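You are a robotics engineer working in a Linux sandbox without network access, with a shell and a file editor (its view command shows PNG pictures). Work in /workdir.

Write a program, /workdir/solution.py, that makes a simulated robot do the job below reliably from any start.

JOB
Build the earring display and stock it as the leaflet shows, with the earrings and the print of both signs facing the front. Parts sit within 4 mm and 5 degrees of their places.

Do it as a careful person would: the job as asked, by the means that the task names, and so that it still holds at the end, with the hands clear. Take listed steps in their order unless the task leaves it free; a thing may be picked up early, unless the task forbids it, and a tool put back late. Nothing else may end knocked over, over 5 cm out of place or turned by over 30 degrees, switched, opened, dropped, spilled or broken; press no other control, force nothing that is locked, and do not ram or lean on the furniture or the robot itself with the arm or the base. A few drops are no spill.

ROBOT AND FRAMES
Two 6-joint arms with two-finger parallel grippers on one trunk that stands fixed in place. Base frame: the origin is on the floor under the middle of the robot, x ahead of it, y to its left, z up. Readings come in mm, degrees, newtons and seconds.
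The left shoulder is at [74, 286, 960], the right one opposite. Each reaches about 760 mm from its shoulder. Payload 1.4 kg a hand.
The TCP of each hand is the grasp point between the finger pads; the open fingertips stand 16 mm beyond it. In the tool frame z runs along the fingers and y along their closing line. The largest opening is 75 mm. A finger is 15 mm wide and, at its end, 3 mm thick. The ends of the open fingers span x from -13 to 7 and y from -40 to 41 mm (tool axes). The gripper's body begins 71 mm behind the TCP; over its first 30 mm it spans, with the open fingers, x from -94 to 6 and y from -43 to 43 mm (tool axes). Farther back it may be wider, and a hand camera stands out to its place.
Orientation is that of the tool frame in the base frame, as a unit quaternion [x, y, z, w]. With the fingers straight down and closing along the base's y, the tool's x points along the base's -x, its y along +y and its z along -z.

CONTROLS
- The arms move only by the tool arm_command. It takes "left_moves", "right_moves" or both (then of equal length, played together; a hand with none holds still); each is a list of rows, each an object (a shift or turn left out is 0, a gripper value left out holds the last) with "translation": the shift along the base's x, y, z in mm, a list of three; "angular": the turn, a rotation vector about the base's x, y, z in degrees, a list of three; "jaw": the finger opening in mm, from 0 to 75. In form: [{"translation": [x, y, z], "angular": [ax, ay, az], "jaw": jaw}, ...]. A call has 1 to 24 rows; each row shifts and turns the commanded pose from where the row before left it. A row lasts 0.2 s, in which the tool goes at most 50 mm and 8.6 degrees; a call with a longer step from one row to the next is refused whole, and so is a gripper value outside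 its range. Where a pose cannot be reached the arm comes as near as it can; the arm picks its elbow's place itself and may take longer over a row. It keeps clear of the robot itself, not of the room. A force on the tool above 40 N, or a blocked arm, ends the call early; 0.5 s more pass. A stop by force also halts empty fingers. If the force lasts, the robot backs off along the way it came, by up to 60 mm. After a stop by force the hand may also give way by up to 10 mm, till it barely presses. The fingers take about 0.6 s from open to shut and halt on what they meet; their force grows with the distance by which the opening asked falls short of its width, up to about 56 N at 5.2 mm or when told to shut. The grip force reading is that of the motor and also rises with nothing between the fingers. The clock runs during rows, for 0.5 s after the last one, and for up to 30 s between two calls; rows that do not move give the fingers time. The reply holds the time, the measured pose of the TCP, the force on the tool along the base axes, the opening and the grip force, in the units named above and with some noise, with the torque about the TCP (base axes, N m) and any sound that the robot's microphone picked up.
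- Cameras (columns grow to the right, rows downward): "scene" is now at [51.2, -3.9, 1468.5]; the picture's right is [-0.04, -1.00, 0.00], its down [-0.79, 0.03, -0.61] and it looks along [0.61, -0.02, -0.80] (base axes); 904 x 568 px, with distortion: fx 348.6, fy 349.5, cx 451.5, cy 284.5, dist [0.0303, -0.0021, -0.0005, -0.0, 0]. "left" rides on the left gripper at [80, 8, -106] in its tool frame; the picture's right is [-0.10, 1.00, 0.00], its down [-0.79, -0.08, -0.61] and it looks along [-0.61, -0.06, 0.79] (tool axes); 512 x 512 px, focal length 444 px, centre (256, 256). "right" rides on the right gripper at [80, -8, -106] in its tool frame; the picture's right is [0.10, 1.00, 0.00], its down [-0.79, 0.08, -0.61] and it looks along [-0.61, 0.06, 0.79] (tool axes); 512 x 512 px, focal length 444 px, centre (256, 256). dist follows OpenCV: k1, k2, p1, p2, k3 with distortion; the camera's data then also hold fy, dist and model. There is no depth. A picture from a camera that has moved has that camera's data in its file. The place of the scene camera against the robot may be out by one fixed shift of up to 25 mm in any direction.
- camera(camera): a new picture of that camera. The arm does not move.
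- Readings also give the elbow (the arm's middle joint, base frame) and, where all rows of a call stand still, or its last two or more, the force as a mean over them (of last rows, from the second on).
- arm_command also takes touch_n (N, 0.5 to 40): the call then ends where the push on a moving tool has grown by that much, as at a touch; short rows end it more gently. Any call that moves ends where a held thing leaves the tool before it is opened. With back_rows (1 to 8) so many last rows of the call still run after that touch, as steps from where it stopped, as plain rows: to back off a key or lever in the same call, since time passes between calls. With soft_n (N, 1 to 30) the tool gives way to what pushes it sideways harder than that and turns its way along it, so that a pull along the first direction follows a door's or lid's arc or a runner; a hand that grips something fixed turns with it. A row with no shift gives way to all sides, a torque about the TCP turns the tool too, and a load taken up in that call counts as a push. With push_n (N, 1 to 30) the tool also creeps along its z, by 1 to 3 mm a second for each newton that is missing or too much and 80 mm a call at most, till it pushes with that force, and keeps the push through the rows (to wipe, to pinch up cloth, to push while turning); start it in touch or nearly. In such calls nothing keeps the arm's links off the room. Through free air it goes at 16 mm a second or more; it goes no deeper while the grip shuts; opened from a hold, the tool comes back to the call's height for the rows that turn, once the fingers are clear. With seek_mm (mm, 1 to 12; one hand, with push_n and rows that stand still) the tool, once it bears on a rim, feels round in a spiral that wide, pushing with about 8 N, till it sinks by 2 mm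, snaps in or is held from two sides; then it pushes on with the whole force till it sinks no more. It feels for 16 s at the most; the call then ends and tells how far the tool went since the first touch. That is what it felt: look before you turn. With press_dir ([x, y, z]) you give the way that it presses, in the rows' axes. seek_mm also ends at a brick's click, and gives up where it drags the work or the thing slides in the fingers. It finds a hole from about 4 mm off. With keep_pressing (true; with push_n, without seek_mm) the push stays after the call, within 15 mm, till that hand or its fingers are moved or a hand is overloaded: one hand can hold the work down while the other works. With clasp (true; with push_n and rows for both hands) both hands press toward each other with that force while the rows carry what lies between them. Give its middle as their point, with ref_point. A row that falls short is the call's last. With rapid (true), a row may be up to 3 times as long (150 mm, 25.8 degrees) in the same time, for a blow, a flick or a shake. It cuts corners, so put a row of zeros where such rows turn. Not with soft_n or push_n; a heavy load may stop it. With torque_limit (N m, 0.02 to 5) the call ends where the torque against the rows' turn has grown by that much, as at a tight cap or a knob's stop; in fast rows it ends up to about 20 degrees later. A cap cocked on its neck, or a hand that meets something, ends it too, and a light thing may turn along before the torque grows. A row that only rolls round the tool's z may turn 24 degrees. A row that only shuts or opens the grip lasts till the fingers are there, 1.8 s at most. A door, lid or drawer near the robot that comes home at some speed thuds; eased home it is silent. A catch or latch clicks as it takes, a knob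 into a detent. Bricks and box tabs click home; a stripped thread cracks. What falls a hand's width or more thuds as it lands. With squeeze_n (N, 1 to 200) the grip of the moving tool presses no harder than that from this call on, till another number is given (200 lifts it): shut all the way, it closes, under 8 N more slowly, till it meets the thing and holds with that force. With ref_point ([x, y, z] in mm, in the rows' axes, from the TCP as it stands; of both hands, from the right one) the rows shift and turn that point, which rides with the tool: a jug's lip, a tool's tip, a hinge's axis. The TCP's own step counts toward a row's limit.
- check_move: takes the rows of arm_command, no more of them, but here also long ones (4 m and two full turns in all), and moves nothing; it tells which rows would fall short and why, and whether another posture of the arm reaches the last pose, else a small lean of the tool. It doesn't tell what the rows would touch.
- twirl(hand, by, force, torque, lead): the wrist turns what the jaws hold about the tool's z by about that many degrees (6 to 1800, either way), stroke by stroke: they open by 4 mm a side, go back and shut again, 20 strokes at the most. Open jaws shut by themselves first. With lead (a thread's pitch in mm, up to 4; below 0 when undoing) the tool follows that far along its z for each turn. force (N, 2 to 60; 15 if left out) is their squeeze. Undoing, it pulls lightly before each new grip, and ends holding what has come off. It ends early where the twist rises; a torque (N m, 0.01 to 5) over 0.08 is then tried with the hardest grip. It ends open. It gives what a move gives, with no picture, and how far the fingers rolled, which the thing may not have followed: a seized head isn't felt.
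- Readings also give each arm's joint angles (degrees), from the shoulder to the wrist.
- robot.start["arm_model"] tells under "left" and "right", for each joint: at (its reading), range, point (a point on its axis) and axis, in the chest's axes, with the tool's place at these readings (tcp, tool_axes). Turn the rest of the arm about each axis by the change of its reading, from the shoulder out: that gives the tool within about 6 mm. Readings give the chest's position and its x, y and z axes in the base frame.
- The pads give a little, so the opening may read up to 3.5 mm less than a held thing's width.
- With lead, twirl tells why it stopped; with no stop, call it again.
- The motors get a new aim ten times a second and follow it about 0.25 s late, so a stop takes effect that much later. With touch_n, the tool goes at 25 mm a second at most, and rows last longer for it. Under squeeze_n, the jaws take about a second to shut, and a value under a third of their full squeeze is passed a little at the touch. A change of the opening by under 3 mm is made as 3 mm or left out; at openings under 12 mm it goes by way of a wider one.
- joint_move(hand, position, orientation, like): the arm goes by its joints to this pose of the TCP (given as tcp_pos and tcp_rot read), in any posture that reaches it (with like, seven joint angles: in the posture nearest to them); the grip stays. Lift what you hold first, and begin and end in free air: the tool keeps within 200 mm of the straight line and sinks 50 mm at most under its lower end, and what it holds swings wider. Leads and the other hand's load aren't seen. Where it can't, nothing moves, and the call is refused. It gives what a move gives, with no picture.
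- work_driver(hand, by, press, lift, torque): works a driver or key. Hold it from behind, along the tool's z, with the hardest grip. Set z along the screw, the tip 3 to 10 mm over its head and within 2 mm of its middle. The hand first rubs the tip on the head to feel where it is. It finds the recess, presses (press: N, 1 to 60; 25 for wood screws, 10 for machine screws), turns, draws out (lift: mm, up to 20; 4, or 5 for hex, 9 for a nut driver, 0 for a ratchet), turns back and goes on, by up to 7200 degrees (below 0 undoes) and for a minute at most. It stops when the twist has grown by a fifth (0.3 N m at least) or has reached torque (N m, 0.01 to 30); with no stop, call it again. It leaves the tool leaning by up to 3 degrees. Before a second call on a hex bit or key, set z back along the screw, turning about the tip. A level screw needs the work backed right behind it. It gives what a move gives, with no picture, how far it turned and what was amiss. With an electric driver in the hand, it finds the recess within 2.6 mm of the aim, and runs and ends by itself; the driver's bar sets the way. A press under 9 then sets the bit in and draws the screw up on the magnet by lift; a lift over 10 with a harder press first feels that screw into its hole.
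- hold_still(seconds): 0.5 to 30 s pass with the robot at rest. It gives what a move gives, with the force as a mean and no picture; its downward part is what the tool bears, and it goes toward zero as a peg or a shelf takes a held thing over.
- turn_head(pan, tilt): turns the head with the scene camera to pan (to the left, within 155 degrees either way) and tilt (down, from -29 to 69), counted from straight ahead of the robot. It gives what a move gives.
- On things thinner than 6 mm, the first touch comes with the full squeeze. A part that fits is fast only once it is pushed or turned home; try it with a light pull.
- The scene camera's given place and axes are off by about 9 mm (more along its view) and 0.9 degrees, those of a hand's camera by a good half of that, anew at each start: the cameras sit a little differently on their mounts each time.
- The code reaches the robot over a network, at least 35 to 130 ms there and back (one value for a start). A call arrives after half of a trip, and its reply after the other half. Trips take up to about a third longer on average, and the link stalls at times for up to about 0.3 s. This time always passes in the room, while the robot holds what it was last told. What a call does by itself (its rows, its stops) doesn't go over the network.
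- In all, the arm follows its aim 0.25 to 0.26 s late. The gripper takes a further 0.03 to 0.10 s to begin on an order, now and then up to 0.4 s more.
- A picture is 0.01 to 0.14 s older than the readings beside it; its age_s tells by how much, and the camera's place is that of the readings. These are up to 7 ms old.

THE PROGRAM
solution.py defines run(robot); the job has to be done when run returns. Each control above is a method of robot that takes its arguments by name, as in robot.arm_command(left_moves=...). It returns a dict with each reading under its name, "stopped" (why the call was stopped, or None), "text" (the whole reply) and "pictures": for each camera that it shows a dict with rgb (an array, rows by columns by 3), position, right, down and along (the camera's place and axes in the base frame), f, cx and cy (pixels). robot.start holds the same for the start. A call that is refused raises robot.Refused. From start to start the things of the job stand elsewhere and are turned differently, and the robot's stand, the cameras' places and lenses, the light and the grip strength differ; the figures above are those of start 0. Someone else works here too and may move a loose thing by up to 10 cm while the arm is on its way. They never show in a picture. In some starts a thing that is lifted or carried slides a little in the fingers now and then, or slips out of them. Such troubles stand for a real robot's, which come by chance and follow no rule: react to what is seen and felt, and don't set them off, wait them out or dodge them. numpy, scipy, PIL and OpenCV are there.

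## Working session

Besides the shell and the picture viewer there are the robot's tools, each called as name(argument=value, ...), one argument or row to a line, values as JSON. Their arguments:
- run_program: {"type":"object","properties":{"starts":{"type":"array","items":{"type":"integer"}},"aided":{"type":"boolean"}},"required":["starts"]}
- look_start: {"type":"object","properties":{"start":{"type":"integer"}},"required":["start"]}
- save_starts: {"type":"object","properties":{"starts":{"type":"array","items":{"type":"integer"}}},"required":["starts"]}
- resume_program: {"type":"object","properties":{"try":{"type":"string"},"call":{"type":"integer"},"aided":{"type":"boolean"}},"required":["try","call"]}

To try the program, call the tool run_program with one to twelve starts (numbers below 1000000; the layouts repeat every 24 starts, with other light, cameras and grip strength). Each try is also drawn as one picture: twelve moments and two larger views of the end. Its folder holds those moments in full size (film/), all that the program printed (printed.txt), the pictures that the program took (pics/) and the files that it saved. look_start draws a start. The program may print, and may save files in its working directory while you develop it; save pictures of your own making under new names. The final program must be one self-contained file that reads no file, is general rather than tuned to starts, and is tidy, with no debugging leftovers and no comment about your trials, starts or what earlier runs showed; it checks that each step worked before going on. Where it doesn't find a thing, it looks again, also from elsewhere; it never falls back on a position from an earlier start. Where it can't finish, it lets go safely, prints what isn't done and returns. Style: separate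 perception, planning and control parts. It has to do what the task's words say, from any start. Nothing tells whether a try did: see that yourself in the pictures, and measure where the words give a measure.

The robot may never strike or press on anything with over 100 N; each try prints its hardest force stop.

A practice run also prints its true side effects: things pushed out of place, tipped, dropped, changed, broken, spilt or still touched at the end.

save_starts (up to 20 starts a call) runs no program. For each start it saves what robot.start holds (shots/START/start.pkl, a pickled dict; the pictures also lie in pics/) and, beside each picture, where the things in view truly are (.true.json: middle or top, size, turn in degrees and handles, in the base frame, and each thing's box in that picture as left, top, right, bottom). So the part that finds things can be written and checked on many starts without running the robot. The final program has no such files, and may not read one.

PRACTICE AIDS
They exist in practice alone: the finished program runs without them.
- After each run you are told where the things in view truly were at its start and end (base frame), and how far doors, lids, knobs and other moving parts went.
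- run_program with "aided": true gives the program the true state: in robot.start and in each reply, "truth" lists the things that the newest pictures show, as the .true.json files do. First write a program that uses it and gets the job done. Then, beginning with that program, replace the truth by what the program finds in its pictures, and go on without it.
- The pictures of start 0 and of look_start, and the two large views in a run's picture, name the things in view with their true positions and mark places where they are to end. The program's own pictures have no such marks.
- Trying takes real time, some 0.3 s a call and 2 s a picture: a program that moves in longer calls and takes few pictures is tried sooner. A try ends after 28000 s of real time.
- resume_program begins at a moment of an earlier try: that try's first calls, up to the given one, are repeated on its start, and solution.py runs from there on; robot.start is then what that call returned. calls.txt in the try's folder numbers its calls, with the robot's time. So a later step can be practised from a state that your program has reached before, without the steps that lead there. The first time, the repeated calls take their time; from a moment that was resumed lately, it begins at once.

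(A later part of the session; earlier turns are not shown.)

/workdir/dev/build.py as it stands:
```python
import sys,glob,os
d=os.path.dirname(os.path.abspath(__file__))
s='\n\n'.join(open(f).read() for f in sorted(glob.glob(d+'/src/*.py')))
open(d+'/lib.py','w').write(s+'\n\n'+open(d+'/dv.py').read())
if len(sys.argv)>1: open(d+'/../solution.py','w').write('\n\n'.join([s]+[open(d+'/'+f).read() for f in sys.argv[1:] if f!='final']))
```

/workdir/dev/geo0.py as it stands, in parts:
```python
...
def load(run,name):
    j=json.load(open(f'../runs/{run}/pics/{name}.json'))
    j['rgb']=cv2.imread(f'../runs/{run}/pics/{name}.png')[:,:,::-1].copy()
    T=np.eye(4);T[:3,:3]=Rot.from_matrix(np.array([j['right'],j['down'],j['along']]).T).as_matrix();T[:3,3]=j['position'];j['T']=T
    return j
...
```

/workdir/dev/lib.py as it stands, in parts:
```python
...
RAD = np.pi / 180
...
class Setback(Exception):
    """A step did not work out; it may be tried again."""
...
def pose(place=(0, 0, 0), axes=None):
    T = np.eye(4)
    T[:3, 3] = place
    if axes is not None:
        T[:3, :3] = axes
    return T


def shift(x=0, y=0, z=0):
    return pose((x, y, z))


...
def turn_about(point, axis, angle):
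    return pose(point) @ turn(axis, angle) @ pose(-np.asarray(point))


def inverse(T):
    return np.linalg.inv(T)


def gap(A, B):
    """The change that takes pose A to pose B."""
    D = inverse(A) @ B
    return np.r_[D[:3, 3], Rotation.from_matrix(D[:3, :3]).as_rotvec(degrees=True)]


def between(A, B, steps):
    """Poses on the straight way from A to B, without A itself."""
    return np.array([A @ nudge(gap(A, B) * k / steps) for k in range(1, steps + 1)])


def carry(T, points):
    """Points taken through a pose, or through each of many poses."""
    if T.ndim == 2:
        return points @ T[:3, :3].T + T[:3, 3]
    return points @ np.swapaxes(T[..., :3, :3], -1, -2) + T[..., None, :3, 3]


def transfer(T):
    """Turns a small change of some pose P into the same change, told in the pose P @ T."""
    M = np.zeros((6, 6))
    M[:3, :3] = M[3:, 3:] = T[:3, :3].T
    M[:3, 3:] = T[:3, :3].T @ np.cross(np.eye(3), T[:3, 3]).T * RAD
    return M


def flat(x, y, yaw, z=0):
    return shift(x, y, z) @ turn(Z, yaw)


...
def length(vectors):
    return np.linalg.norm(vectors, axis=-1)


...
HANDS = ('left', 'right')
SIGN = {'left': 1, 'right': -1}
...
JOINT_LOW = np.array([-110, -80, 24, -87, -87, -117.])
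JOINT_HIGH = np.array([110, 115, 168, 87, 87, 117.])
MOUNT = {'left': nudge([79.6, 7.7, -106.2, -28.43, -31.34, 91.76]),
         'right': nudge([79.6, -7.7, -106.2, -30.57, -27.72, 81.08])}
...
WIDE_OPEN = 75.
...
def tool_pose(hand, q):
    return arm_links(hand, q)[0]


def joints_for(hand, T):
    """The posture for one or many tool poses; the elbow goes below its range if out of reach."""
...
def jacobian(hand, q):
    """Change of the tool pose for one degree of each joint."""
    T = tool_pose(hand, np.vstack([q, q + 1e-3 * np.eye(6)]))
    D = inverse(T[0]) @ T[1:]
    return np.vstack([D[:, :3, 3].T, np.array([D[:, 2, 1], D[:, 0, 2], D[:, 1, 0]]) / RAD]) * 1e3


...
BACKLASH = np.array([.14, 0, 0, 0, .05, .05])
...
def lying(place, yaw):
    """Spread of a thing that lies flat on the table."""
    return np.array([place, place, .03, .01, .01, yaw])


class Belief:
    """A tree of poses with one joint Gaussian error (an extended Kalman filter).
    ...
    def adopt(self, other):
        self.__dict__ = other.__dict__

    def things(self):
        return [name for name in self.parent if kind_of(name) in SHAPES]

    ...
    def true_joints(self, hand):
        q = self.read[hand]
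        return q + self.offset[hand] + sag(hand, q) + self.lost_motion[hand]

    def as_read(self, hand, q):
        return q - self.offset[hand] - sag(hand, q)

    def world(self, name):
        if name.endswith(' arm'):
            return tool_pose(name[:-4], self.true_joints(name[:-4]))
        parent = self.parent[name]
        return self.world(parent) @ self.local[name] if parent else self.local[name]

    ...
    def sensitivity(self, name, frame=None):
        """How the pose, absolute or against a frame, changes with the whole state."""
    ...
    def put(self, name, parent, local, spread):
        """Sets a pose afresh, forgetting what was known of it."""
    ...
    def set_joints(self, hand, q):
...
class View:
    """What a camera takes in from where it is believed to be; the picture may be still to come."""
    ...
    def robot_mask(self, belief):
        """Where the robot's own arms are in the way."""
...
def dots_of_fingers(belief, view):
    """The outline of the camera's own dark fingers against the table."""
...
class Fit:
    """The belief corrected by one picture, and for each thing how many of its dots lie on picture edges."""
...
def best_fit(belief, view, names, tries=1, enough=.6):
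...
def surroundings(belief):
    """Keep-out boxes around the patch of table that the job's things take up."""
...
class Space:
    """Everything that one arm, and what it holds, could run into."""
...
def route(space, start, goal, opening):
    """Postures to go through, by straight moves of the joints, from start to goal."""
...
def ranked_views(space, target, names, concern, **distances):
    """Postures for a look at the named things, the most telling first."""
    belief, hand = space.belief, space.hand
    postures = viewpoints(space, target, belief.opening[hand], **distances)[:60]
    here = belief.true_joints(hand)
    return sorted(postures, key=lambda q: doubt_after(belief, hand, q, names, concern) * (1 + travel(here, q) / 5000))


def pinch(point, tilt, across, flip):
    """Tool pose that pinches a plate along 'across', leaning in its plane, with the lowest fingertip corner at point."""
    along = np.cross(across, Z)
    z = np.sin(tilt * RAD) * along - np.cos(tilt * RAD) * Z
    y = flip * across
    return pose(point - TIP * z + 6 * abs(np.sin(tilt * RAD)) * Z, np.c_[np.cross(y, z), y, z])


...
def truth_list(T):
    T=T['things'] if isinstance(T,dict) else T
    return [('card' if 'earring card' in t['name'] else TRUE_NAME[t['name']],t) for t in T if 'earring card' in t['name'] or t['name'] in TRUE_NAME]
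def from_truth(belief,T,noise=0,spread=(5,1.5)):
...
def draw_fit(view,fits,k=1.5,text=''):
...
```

View /tmp/s.png

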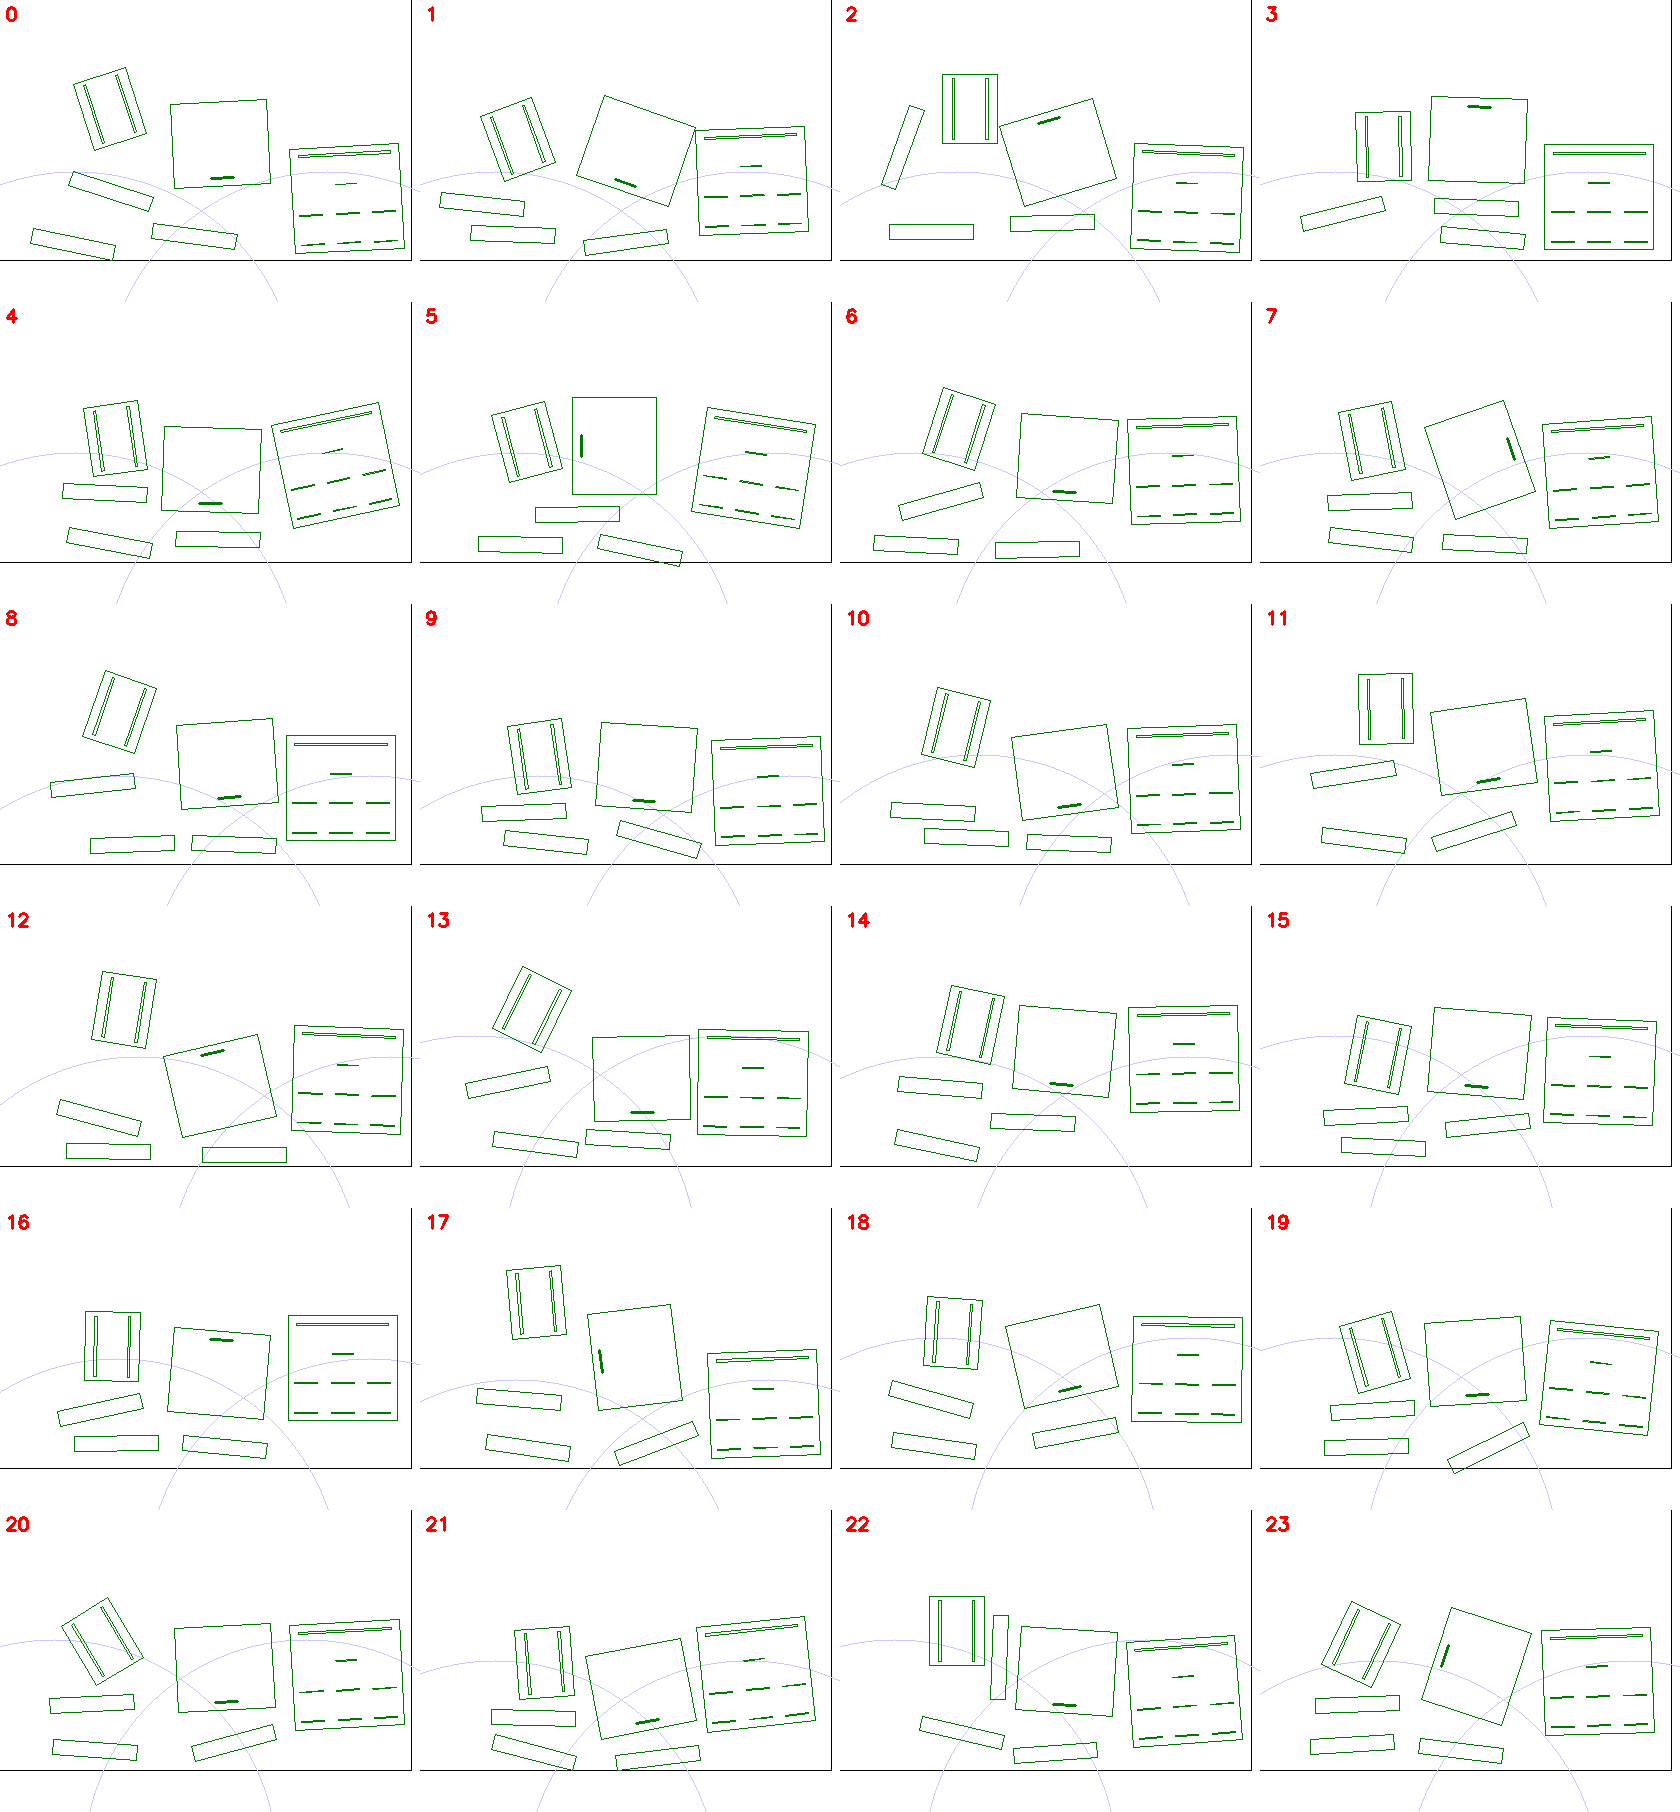

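```bash
cd /workdir/dev/src
cat > g_control.py <<'E'
# ======================================================================================
# Control: the arms
# ======================================================================================

JOINT_STIFFNESS = np.array([80, 80, 80, 40, 10, 10.]) * 1000 * RAD ** 2
FRICTION_LEAD = np.array([.3, .75, .55, .45, .3, .35])
WEIGHT_LEAD = np.array([0, -.35, .1, .05, 0, 0])


class Arm:
    """One soft arm.  Each joint trails its aim by a dead band, which is learnt and led."""

    def __init__(self, rig, hand):
        self.rig, self.hand, self.belief = rig, hand, rig.belief
        self.command = rig.tool_reading[hand]
        self.lead = {way: WEIGHT_LEAD + way * FRICTION_LEAD for way in (1, -1)}
        self.way, self.turning_point = np.zeros(6), self.belief.read[hand]
        self.jaw = WIDE_OPEN

    @property
    def joints(self):
        return self.belief.true_joints(self.hand)

    @property
    def frame(self):
        """The tool's pose by the joint model alone; goals for the tool are given in these terms."""
        return tool_pose(self.hand, self.joints)

    @property
    def opening(self):
        return self.belief.opening[self.hand]

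    def posture_for(self, tool):
        return joints_for(self.hand, tool @ inverse(self.belief.local[self.hand]))

    def aims(self, postures, push=None, lead=1.):
        """Motor aims that bring the joints through true postures while the tool exerts a force."""
        aims = []
        for k, q in enumerate(postures):
            wanted = self.belief.as_read(self.hand, q)
            turned = np.abs(wanted - self.turning_point) > .08
            self.way = np.where(turned, np.sign(wanted - self.turning_point), self.way)
            self.turning_point = np.where(turned, wanted - .07 * self.way, self.turning_point)
            middle, half = (self.lead[1] + self.lead[-1]) / 2, (self.lead[1] - self.lead[-1]) / 2
            aim = wanted + middle + self.way * (lead * half + BACKLASH)
            if push is not None:
                force = np.broadcast_to(push, (len(postures), 3))[k]
                aim = aim + (tool_pose(self.hand, q)[:3, :3] @ jacobian(self.hand, q)[:3]).T @ force / JOINT_STIFFNESS
            aims.append(np.clip(aim, JOINT_LOW - (1, 1, 7, 1, 1, 1), JOINT_HIGH + 1))
        return aims

    def rows(self, aims):
        rows = []
        for target in tool_pose(self.hand, np.array(aims)):
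            way = target[:3, 3] - self.command[:3, 3]
            angle = Rotation.from_matrix(target[:3, :3] @ self.command[:3, :3].T).as_rotvec(degrees=True)
            parts = int(max(length(way) / 49, length(angle) / 8.5)) + 1
            rows += [{'translation': (way / parts).tolist(), 'angular': (angle / parts).tolist()}] * parts
            self.command = target
        return rows

    def move(self, postures, push=None, lead=1., free=True):
        before = self.belief.read[self.hand]
        self.rig.run({self.hand: self.rows(self.aims(postures, push, lead))})
        if free and push is None:
            self.learn_lead(before)

    def learn_lead(self, before):
        q = self.belief.read[self.hand]
        trail = joints_for(self.hand, self.command) - q
        for way in (1, -1):
            surprise = np.clip(trail - self.lead[way], -.8, .8)
            telling = (self.way == way) & ((way * (q - before) > .15) | (way * surprise > 0))
            self.lead[way] = self.lead[way] + .6 * surprise * telling
            self.lead[-way] = self.lead[-way] + .25 * surprise * telling * (way * (q - before) > .15)
        middle = (self.lead[1] + self.lead[-1]) / 2
        half = np.clip((self.lead[1] - self.lead[-1]) / 2, .1, 2 * FRICTION_LEAD)
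        self.lead = {1: middle + half, -1: middle - half}

    def follow(self, path, pace=38.):
        """Goes through the postures of a route, easing into each."""
        postures, q = [], self.joints
        for goal in path:
            places = tool_pose(self.hand, np.linspace(q, goal, 9))
            steps = [gap(a, b) for a, b in zip(places, places[1:])]
            count = int(8 * max(max(length(s[:3]) / pace, length(s[3:]) / (pace / 5.4)) for s in steps)) + 1
            share = np.r_[.4, np.ones(count - 1), .45, .15].cumsum()
            postures += [q + (goal - q) * s for s in share / share[-1]]
            q = goal
        self.move(postures)

    def glide(self, tool, pace=6., **how):
        """Moves the tool in a straight line."""
        here = self.belief.world(self.hand)
        change = gap(here, tool)
        steps = int(max(length(change[:3]) / pace, length(change[3:]) / (pace / 3))) + 1
        self.move(self.posture_for(between(here, tool, steps)), **how)

    def settle(self, tool, point, allowed, tries=6):
        """Closes in on a tool pose until the error at a point is within what is allowed, in that point's axes."""
        for attempt in range(tries + 1):
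            now = self.belief.world(self.hand)
            held = inverse(tool) @ point
            error = gap(now @ held, point) / allowed
            if np.abs(error).max() < 1 or attempt == tries:
                return np.abs(error).max()
            J = transfer(self.belief.local[self.hand] @ held) @ jacobian(self.hand, self.joints) / np.c_[allowed]
            wanted = error - np.clip(error, -.3, .3) * (np.abs(error) < .6)
            step = np.linalg.solve(J.T @ J + np.eye(6) * .6, J.T @ wanted)
            self.turning_point = self.belief.read[self.hand]
            self.move([self.joints + step])

    def relax(self):
        """Takes the motors' pull off whatever the hand touches."""
        self.turning_point = self.belief.read[self.hand]
        self.move([self.joints], lead=0, free=False)

    def set_jaw(self, jaw, squeeze=200):
        self.jaw = jaw
        self.rig.run({self.hand: [{'jaw': float(jaw)}]}, squeeze_n=squeeze)

    def start_over(self):
        """After a stop the command is not known, so it is set anew."""
        T = self.rig.tool_reading[self.hand]
        self.command, self.way, self.turning_point = T, np.zeros(6), self.belief.read[self.hand]


class Rig:
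    """The link to the robot: sends rows, takes in readings and pictures."""

    def __init__(self, robot):
        self.robot, self.belief = robot, Belief()
        self.tool_reading, self.force, self.grip_force = {}, {}, {}
        self.take(robot.start)
        self.arms = {hand: Arm(self, hand) for hand in HANDS}

    def take(self, reply):
        for hand in HANDS:
            angles, sign = reply[f'{hand}_joint angles'], SIGN[hand]
            q = np.array([-sign * angles[0], angles[1], angles[3], angles[4], sign * (angles[5] - 90), -sign * angles[6]])
            T = pose(reply[f'{hand}_tcp_pos'], Rotation.from_quat(reply[f'{hand}_tcp_rot']).as_matrix())
            # The tool's place is read more finely than the joints.
            q = q + np.linalg.pinv(jacobian(hand, q)[:3], 1e-2) @ gap(tool_pose(hand, q), T)[:3]
            self.belief.set_joints(hand, q)
            self.belief.opening[hand] = reply[f'{hand}_opening']
            self.tool_reading[hand], self.force[hand] = T, np.array(reply[f'{hand}_force'])
            self.grip_force[hand] = reply[f'{hand}_gripper_force']

    def run(self, rows, **options):
        count = max(map(len, rows.values()))
        rows = {hand: some + [{}] * (count - len(some)) for hand, some in rows.items()}
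        for first in range(0, count, 24):
            reply = self.robot.arm_command(**{f'{hand}_moves': some[first:first + 24] for hand, some in rows.items()},
                                           **options)
            self.take(reply)
            if reply['stopped']:
                for hand in rows:
                    self.arms[hand].start_over()
                raise Setback(f"stopped: {reply['stopped']}")

    def view(self, hand):
        return View(self.belief, hand, self.robot.camera(camera=hand)['pictures'][hand]['rgb'])
E
cd ..; cat > rec.py <<'E'
class Recorder:
    def __init__(s,robot): s.r=robot; s.start=robot.start; s.Refused=robot.Refused; s.log=[]; s.n=0; s.truth=robot.start.get('truth'); s.t=0
    def __getattr__(s,name):
        def call(**kw):
            r=getattr(s.r,name)(**kw); s.n+=1; s.t=r.get('time',s.t)
            if r.get('truth') is not None: s.truth=r['truth']
            s.log.append((s.n,name,kw,{k:({c:{a:b for a,b in p.items() if a!='rgb'} for c,p in v.items()} if k=='pictures' else v) for k,v in r.items()})); return r
        return call
    def save(s): pickle.dump(s.log,open('log.pkl','wb'))
def true_of(rob,kind): return [(t['centre'],t['yaw'],t['tilt']) for k,t in truth_list(rob.truth) if k==kind]
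PARK={'left':np.array([52,-9,107,72,0,0.]),'right':np.array([-22,-18,112,76,0,0.])}
def begin(robot):
    rig=Rig(robot); B=rig.belief
    for h in HANDS: rig.arms[h].follow([PARK[h]])
    robot.turn_head(pan=0,tilt=54); robot.camera(camera='scene'); from_truth(B,robot.truth,2); fence=surroundings(B)
    for h in HANDS:
        a=rig.arms[h]; sp=Space(B,h,fence); names=['base']
        q=ranked_views(sp,B.world('base')[:3,3],names,lambda b:b.sensitivity(h,'base'),near=300,far=380)[0]
        a.follow(route(sp,a.joints,q,75))
        for j in (25,50,75):
            a.set_jaw(j); v=rig.view(h); f=Fit(B,v,lambda b:dots_of_fingers(b,v)); B.adopt(f.belief)
        v.mask=v.robot_mask(B); f=best_fit(B,v,B.things(),4); B.adopt(f.belief); print(h,'first %.2f'%f.share(),B.offset[h],gap(MOUNT[h],B.local[h+' camera']))
        a.follow(route(sp,a.joints,PARK[h],75))
    return rig,fence
def look(rig,h,names,tag='',tries=2):
    B=rig.belief; v=rig.view(h); f=best_fit(B,v,names,tries); B.adopt(f.belief)
    cv2.imwrite('fit%03d.jpg'%rig.robot.n,draw_fit(v,[f],1.5,'%d %s %.2f'%(rig.robot.n,tag,f.share()))[:,:,::-1]); return f
E
cat > e6.py <<'E'
def run(robot):
    robot=Recorder(robot)
    try: go(robot)
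    finally: robot.save()
def go(robot):
    rig,fence=begin(robot); B=rig.belief; h='right'; a=rig.arms[h]
    def rep(tag):
        rig.run({h:[{},{},{}]}); print(tag,'tcp',B.world(h)[:3,3].round(1),'dq',joints_for(h,a.command)-B.read[h],'F',rig.force[h],'JF',(a.frame[:3,:3]@jacobian(h,a.joints)[:3]).T@-rig.force[h]/RAD/1000)
    def base(): robot.camera(camera='scene'); print('   base',true_of(robot,'base'))
    # press on the base with open fingers
    P=B.world('base'); T=P@pinch(np.array([20,-45,20.]),-20,X,-1)
    a.follow(route(Space(B,h,fence),a.joints,a.posture_for(shift(z=30)@T),75)); look(rig,h,['base']); T=B.world('base')@pinch(np.array([20,-45,20.]),-20,X,-1)
    a.glide(shift(z=4)@T); print('settle',a.settle(shift(z=4)@T,shift(z=4)@T@shift(z=15),np.array([.7,.7,.7,.5,.5,.5]))); rep('hover'); print(T[:3,3])
    for f in (0,5,10,20,28):
        a.move([a.posture_for(T)]*2,push=-f*Z); rep('press %d'%f)
    base()
    for f in (10,20,28):
        T0=B.world(h)
        for d in (10,20):
            a.move(a.posture_for(between(shift(d-10)@T0,shift(d)@T0,3)),push=-f*Z); rep('drag %d %d'%(f,d))
        base()
    T0=B.world(h); c=carry(T0,15*Z)
    a.move(a.posture_for(np.array([turn_about(c,Z,t)@T0 for t in range(2,16,2)])),push=-25*Z); rep('twist'); base()
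    a.glide(shift(z=30)@B.world(h),free=False)
    # pinch the rim
    t=true_of(robot,'base')[0]; B.put('base','table',flat(*t[0][:2],t[1]),lying(2,1)); G=pinch(np.array([101.7,-25,10.]),-25,X,-1); a.set_jaw(29)
    a.follow(route(Space(B,h,fence),a.joints,a.posture_for(shift(z=35)@B.world('base')@G),30)); print(look(rig,h,['base']).share(),a.opening)
    T=shift(z=13)@B.world('base')@G; a.glide(T); print('settle',a.settle(T,T@shift(z=15),np.array([1,.5,1,1,1,1])))
    a.glide(B.world('base')@G,3,free=False); rep('in'); print((B.world('base')@G)[:3,3]); a.set_jaw(0); print('opening',a.opening); base()
    T0=B.world(h)
    for d in (-15,-30): a.move(a.posture_for(between(shift(d+15)@T0,shift(d)@T0,4)),free=False); rep('pull'); base()
    T0=B.world(h); c=B.world('base')[:3,3]-30*X
    for t in (-8,-16): a.move(a.posture_for(np.array([turn_about(c,Z,t+8-k)@T0 for k in (2,4,6,8)])),free=False); rep('turn'); base()
    a.relax(); a.set_jaw(31); a.glide(shift(z=30)@B.world(h),free=False)
E
python3 build.py dv.py rec.py e6.py; python3 - <<'E'
from lib import *
for s in range(24):
    r=pickle.load(open(f'../shots/{s}/start.pkl','rb')); print(s,*[np.round(r[h+'_tcp_pos']).astype(int) for h in HANDS],end=' | ')
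print(tool_pose('left',np.array([52,-9,107,72,0,0.]))[:3,3],tool_pose('right',np.array([-22,-18,112,76,0,0.]))[:3,3])
E
```

```text
0 [270  50 961] [ 213 -517  959] | 1 [296 408 958] [ 297 -260  989] | 2 [ 258   92 1022] [ 246 -482  994] | 3 [294 406 959] [ 215 -509 1014] | 4 [272  32 981] [ 344 -323  980] | 5 [323  90 961] [ 239 -492  960] | 6 [274  10 961] [ 206 -514  959] | 7 [271  16 990] [ 250 -594  963] | 8 [321  87 961] [ 353 -176  960] | 9 [283 432 958] [ 239 -491 1018] | 10 [321  90 961] [ 377 -194  960] | 11 [272  37 988] [ 210 -516 1012] | 12 [313 115 994] [ 259 -470  983] | 13 [274 -10 987] [ 294 -321  996] | 14 [266  60 961] [ 228 -504 1017] | 15 [272  37 961] [ 199 -517  960] | 16 [310 123 962] [ 244 -488  960] | 17 [292 421 970] [ 279 -571  962] | 18 [263  69 998] [ 325 -223  961] | 19 [272  24 961] [ 247 -594  961] | 20 [272 -20 962] [ 181 -535 1009] | 21 [274   4 961] [ 288 -269  959] | 22 [275   2 962] [ 202 -618  960] | 23 [320  99 960] [ 250 -482  960] | [ 200.41  479.72 1001.78] [ 231.9  -369.45 1009.55]
```

run_program(
  starts=[19],
  aided=true,
)

```text
start 19: the program ran to its end; ended at 97 s after 81 calls; force stops 0; side effects: none; picture: runs/010_start19/film.png
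truly, at the start (base frame, mm): display base middle [534.0, -33.0, 750.0], turned -86.0 degrees; stepped side middle [546.0, 245.0, 851.0], turned -74.0 degrees; stepped side middle [567.0, 168.0, 851.0], turned -74.0 degrees; display shelf middle [331.0, 226.0, 746.0], turned 91.0 degrees; display shelf middle [418.0, 212.0, 746.0], turned -87.0 degrees; display shelf middle [329.0, -65.0, 746.0], turned 116.0 degrees; pink earring card middle [460.0, -324.0, 774.0], turned -96.0 degrees; teal earring card middle [400.0, -230.0, 774.0], turned -96.0 degrees; white earring card middle [450.0, -410.0, 774.0], turned -96.0 degrees; pink earring card middle [381.0, -403.0, 774.0], turned -96.0 degrees; teal earring card middle [469.0, -237.0, 774.0], turned -96.0 degrees; white earring card middle [390.0, -316.0, 774.0], turned -96.0 degrees; header sign middle [600.0, -339.0, 766.0], turned -96.0 degrees; price sign middle [531.0, -332.0, 765.0], turned -96.0 degrees; floor fan vanes middle [437.0, -716.0, 990.0], turned to 0.0 degrees (shut 0.0, open 180.0); slotted rest middle [556.0, 207.0, 747.0], turned -74.0 degrees
truly, at the end (base frame, mm): display base middle [523.0, -30.0, 750.0], turned -94.0 degrees; stepped side middle [546.0, 245.0, 851.0], turned -74.0 degrees; stepped side middle [567.0, 168.0, 851.0], turned -74.0 degrees; display shelf middle [331.0, 226.0, 746.0], turned 91.0 degrees; display shelf middle [418.0, 212.0, 746.0], turned -87.0 degrees; display shelf middle [329.0, -65.0, 746.0], turned 116.0 degrees; pink earring card middle [460.0, -324.0, 774.0], turned -96.0 degrees; teal earring card middle [400.0, -230.0, 774.0], turned -96.0 degrees; white earring card middle [450.0, -410.0, 774.0], turned -96.0 degrees; pink earring card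 middle [381.0, -403.0, 774.0], turned -96.0 degrees; teal earring card middle [469.0, -237.0, 774.0], turned -96.0 degrees; white earring card middle [390.0, -316.0, 774.0], turned -96.0 degrees; header sign middle [600.0, -339.0, 766.0], turned -96.0 degrees; price sign middle [531.0, -332.0, 765.0], turned -96.0 degrees; card rest middle [496.0, -328.0, 749.0], turned -96.0 degrees; earring display leaflet middle [765.0, -125.0, 873.0], turned -90.0 degrees
truly, parts that move: floor fan vanes turns from 0 (shut) to 180 (open) degrees: 0 at the start, 0 to 0 on the way, 0 at the end
.8 -57.1 773.7] dq [0.16 4.01 2.12 0.06 0.03 0.28] F [-2.  -1.5 13.1] JF [ 0.15  5.68  2.57 -0.13  0.14  0.06]
press 20 tcp [483.6 -57.7 771.9] dq [0.11 7.38 3.56 0.94 0.49 0.38] F [-0.1 -0.4 22.9] JF [ 0.15 10.65  5.89  0.74  0.21  0.02]
press 28 tcp [479.7 -59.6 764.3] dq [0.06 9.38 4.62 1.55 0.8  0.37] F [-1.7 -1.3 28.1] JF [ 0.14 12.6   6.41  0.37  0.24  0.07]
   base [([534.0, -33.0, 750.0], -86.0, 0)]
drag 10 10 tcp [485.8 -57.6 773. ] dq [-0.54  5.32  1.38 -1.03 -0.56 -0.71] F [-5.8 -2.  14.9] JF [-0.56  5.87  1.78 -1.01 -0.11  0.07]
drag 10 20 tcp [486.6 -57.6 772.7] dq [-0.76  5.43  1.39 -2.96 -0.54 -1.07] F [-7.2 -2.3 16.1] JF [-0.77  6.19  1.6  -1.44 -0.22  0.08]
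   base [([534.0, -33.0, 750.0], -86.0, 0)]
drag 20 10 tcp [486.6 -57.9 771. ] dq [-0.49  7.65  2.94 -1.05 -0.33 -0.48] F [-5.3 -0.7 22.4] JF [-0.99  9.6   3.93 -0.9  -0.34  0.02]
drag 20 20 tcp [487.5 -58.1 770.8] dq [-0.76  7.96  2.67 -2.71 -0.89 -0.83] F [-4.5 -0.8 23.5] JF [-0.75 10.25  4.35 -0.91 -0.3   0.03]
   base [([534.0, -33.0, 750.0], -86.0, 0)]
drag 28 10 tcp [484.6 -59.6 764.8] dq [-0.54  9.81  4.21 -1.7  -0.89 -0.53] F [-3.1 -0.5 27.3] JF [-0.53 12.19  5.47 -0.89 -0.31  0.03]
drag 28 20 tcp [485.7 -59.6 764.9] dq [-0.72  9.93  4.34 -3.63 -1.69 -0.86] F [-3.3  0.  28.9] JF [-0.79 12.98  5.75 -1.11 -0.48  0.01]
   base [([534.0, -33.0, 750.0], -86.0, 0)]
twist tcp [483.8 -58.  767.9] dq [ 0.27  9.29  4.06 -2.01 -0.16 -3.12] F [ 0.  -1.  27.1] JF [ 0.42 12.59  6.06 -0.54  0.02  0.05]
   base [([534.0, -33.0, 750.0], -86.0, 0)]
0.8859916385322959 29.2
settle 0.9752725890081706
in tcp [ 510.8 -137.7  766.6] dq [-0.27  0.9   0.28 -0.46 -0.17  0.31] F [ 0.2 -0.3  1. ] JF [0.17 0.47 0.3  0.08 0.07 0.01]
[ 510.05 -137.04  765.41]
opening 26.6
   base [([534.0, -33.0, 750.0], -86.0, 0)]
pull tcp [ 509.6 -136.7  767.4] dq [ 0.57 -1.2   0.42  2.95  0.01  1.05] F [ 8.4  2.1 -3.7] JF [ 0.43 -0.04  2.27  1.74  0.1  -0.07]
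   base [([534.0, -33.0, 750.0], -86.0, 0)]
pull tcp [ 503.4 -136.3  767.4] dq [ 0.75 -1.69  0.6   5.1   0.73  0.54] F [ 9.9  1.2 -7. ] JF [ 1.09 -1.31  1.81  1.67  0.28 -0.03]
   base [([531.0, -33.0, 750.0], -87.0, 0)]
turn tcp [ 497.5 -134.8  767.2] dq [ 0.41 -1.31  0.59  2.53 -0.96  5.31] F [ 6.5 -0.7 -3.4] JF [ 1.38 -0.42  1.3   1.03  0.41  0.03]
   base [([528.0, -32.0, 750.0], -89.0, 0)]
turn tcp [ 483.3 -129.4  767.3] dq [ 0.31 -1.31  0.64  2.71 -1.21  5.5 ] F [ 5.1 -0.8 -3.7] JF [ 1.21 -0.79  0.7   0.71  0.34  0.  ]
   base [([523.0, -30.0, 750.0], -94.0, 0)]
```

```bash
cd /workdir; ls; ls dev dev/src runs; wc -l dev/src/*.py dev/*.py; cat dev/build.py
```

```text
dev
pics
runs
shots
solution.py
start0
dev:
a2.py
build.py
cal1.pkl
cal2.pkl
cal3.pkl
dv.py
e1.py
e2.py
e3.py
e4.py
e5.py
e6.py
f0.py
f1.py
f2.py
fan.py
g0.py
geo0.py
geo1.py
k1.py
k2.py
kin0.py
lay.py
layouts.pkl
lib.py
m0.py
m1.py
m2.py
m3.py
m4.py
m5.py
mounts.pkl
p1.py
rec.py
sheet.py
src
t0.py
t1.py
v0.py
xlib.py

dev/src:
a_geometry.py
b_models.py
c_belief.py
d_vision.py
f_planning.py
g_control.py

runs:
003_start17
004_start19
005_start19
006_start10
006_start15
006_start19
006_start21
006_start4
006_start43
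007_start17
008_start17
008_start4
009_start17
010_start19
   101 dev/src/a_geometry.py
   247 dev/src/b_models.py
   129 dev/src/c_belief.py
   206 dev/src/d_vision.py
   168 dev/src/f_planning.py
   162 dev/src/g_control.py
     7 dev/a2.py
     5 dev/build.py
    30 dev/dv.py
    32 dev/e1.py
    12 dev/e2.py
    38 dev/e3.py
    12 dev/e4.py
    24 dev/e5.py
    34 dev/e6.py
    19 dev/f0.py
    15 dev/f1.py
    45 dev/f2.py
    15 dev/fan.py
    41 dev/g0.py
    18 dev/geo0.py
    28 dev/geo1.py
    19 dev/k1.py
    13 dev/k2.py
    24 dev/kin0.py
    24 dev/lay.py
  1055 dev/lib.py
    13 dev/m0.py
    57 dev/m1.py
    42 dev/m2.py
    42 dev/m3.py
    20 dev/m4.py
    42 dev/m5.py
    27 dev/p1.py
    27 dev/rec.py
    15 dev/sheet.py
     7 dev/t0.py
    23 dev/t1.py
   135 dev/v0.py
    95 dev/xlib.py
  3068 total
import sys,glob,os
d=os.path.dirname(os.path.abspath(__file__))
s='\n\n'.join(open(f).read() for f in sorted(glob.glob(d+'/src/*.py')))
open(d+'/lib.py','w').write(s+'\n\n'+open(d+'/dv.py').read())
if len(sys.argv)>1: open(d+'/../solution.py','w').write('\n\n'.join([s]+[open(d+'/'+f).read() for f in sys.argv[1:] if f!='final']))
```

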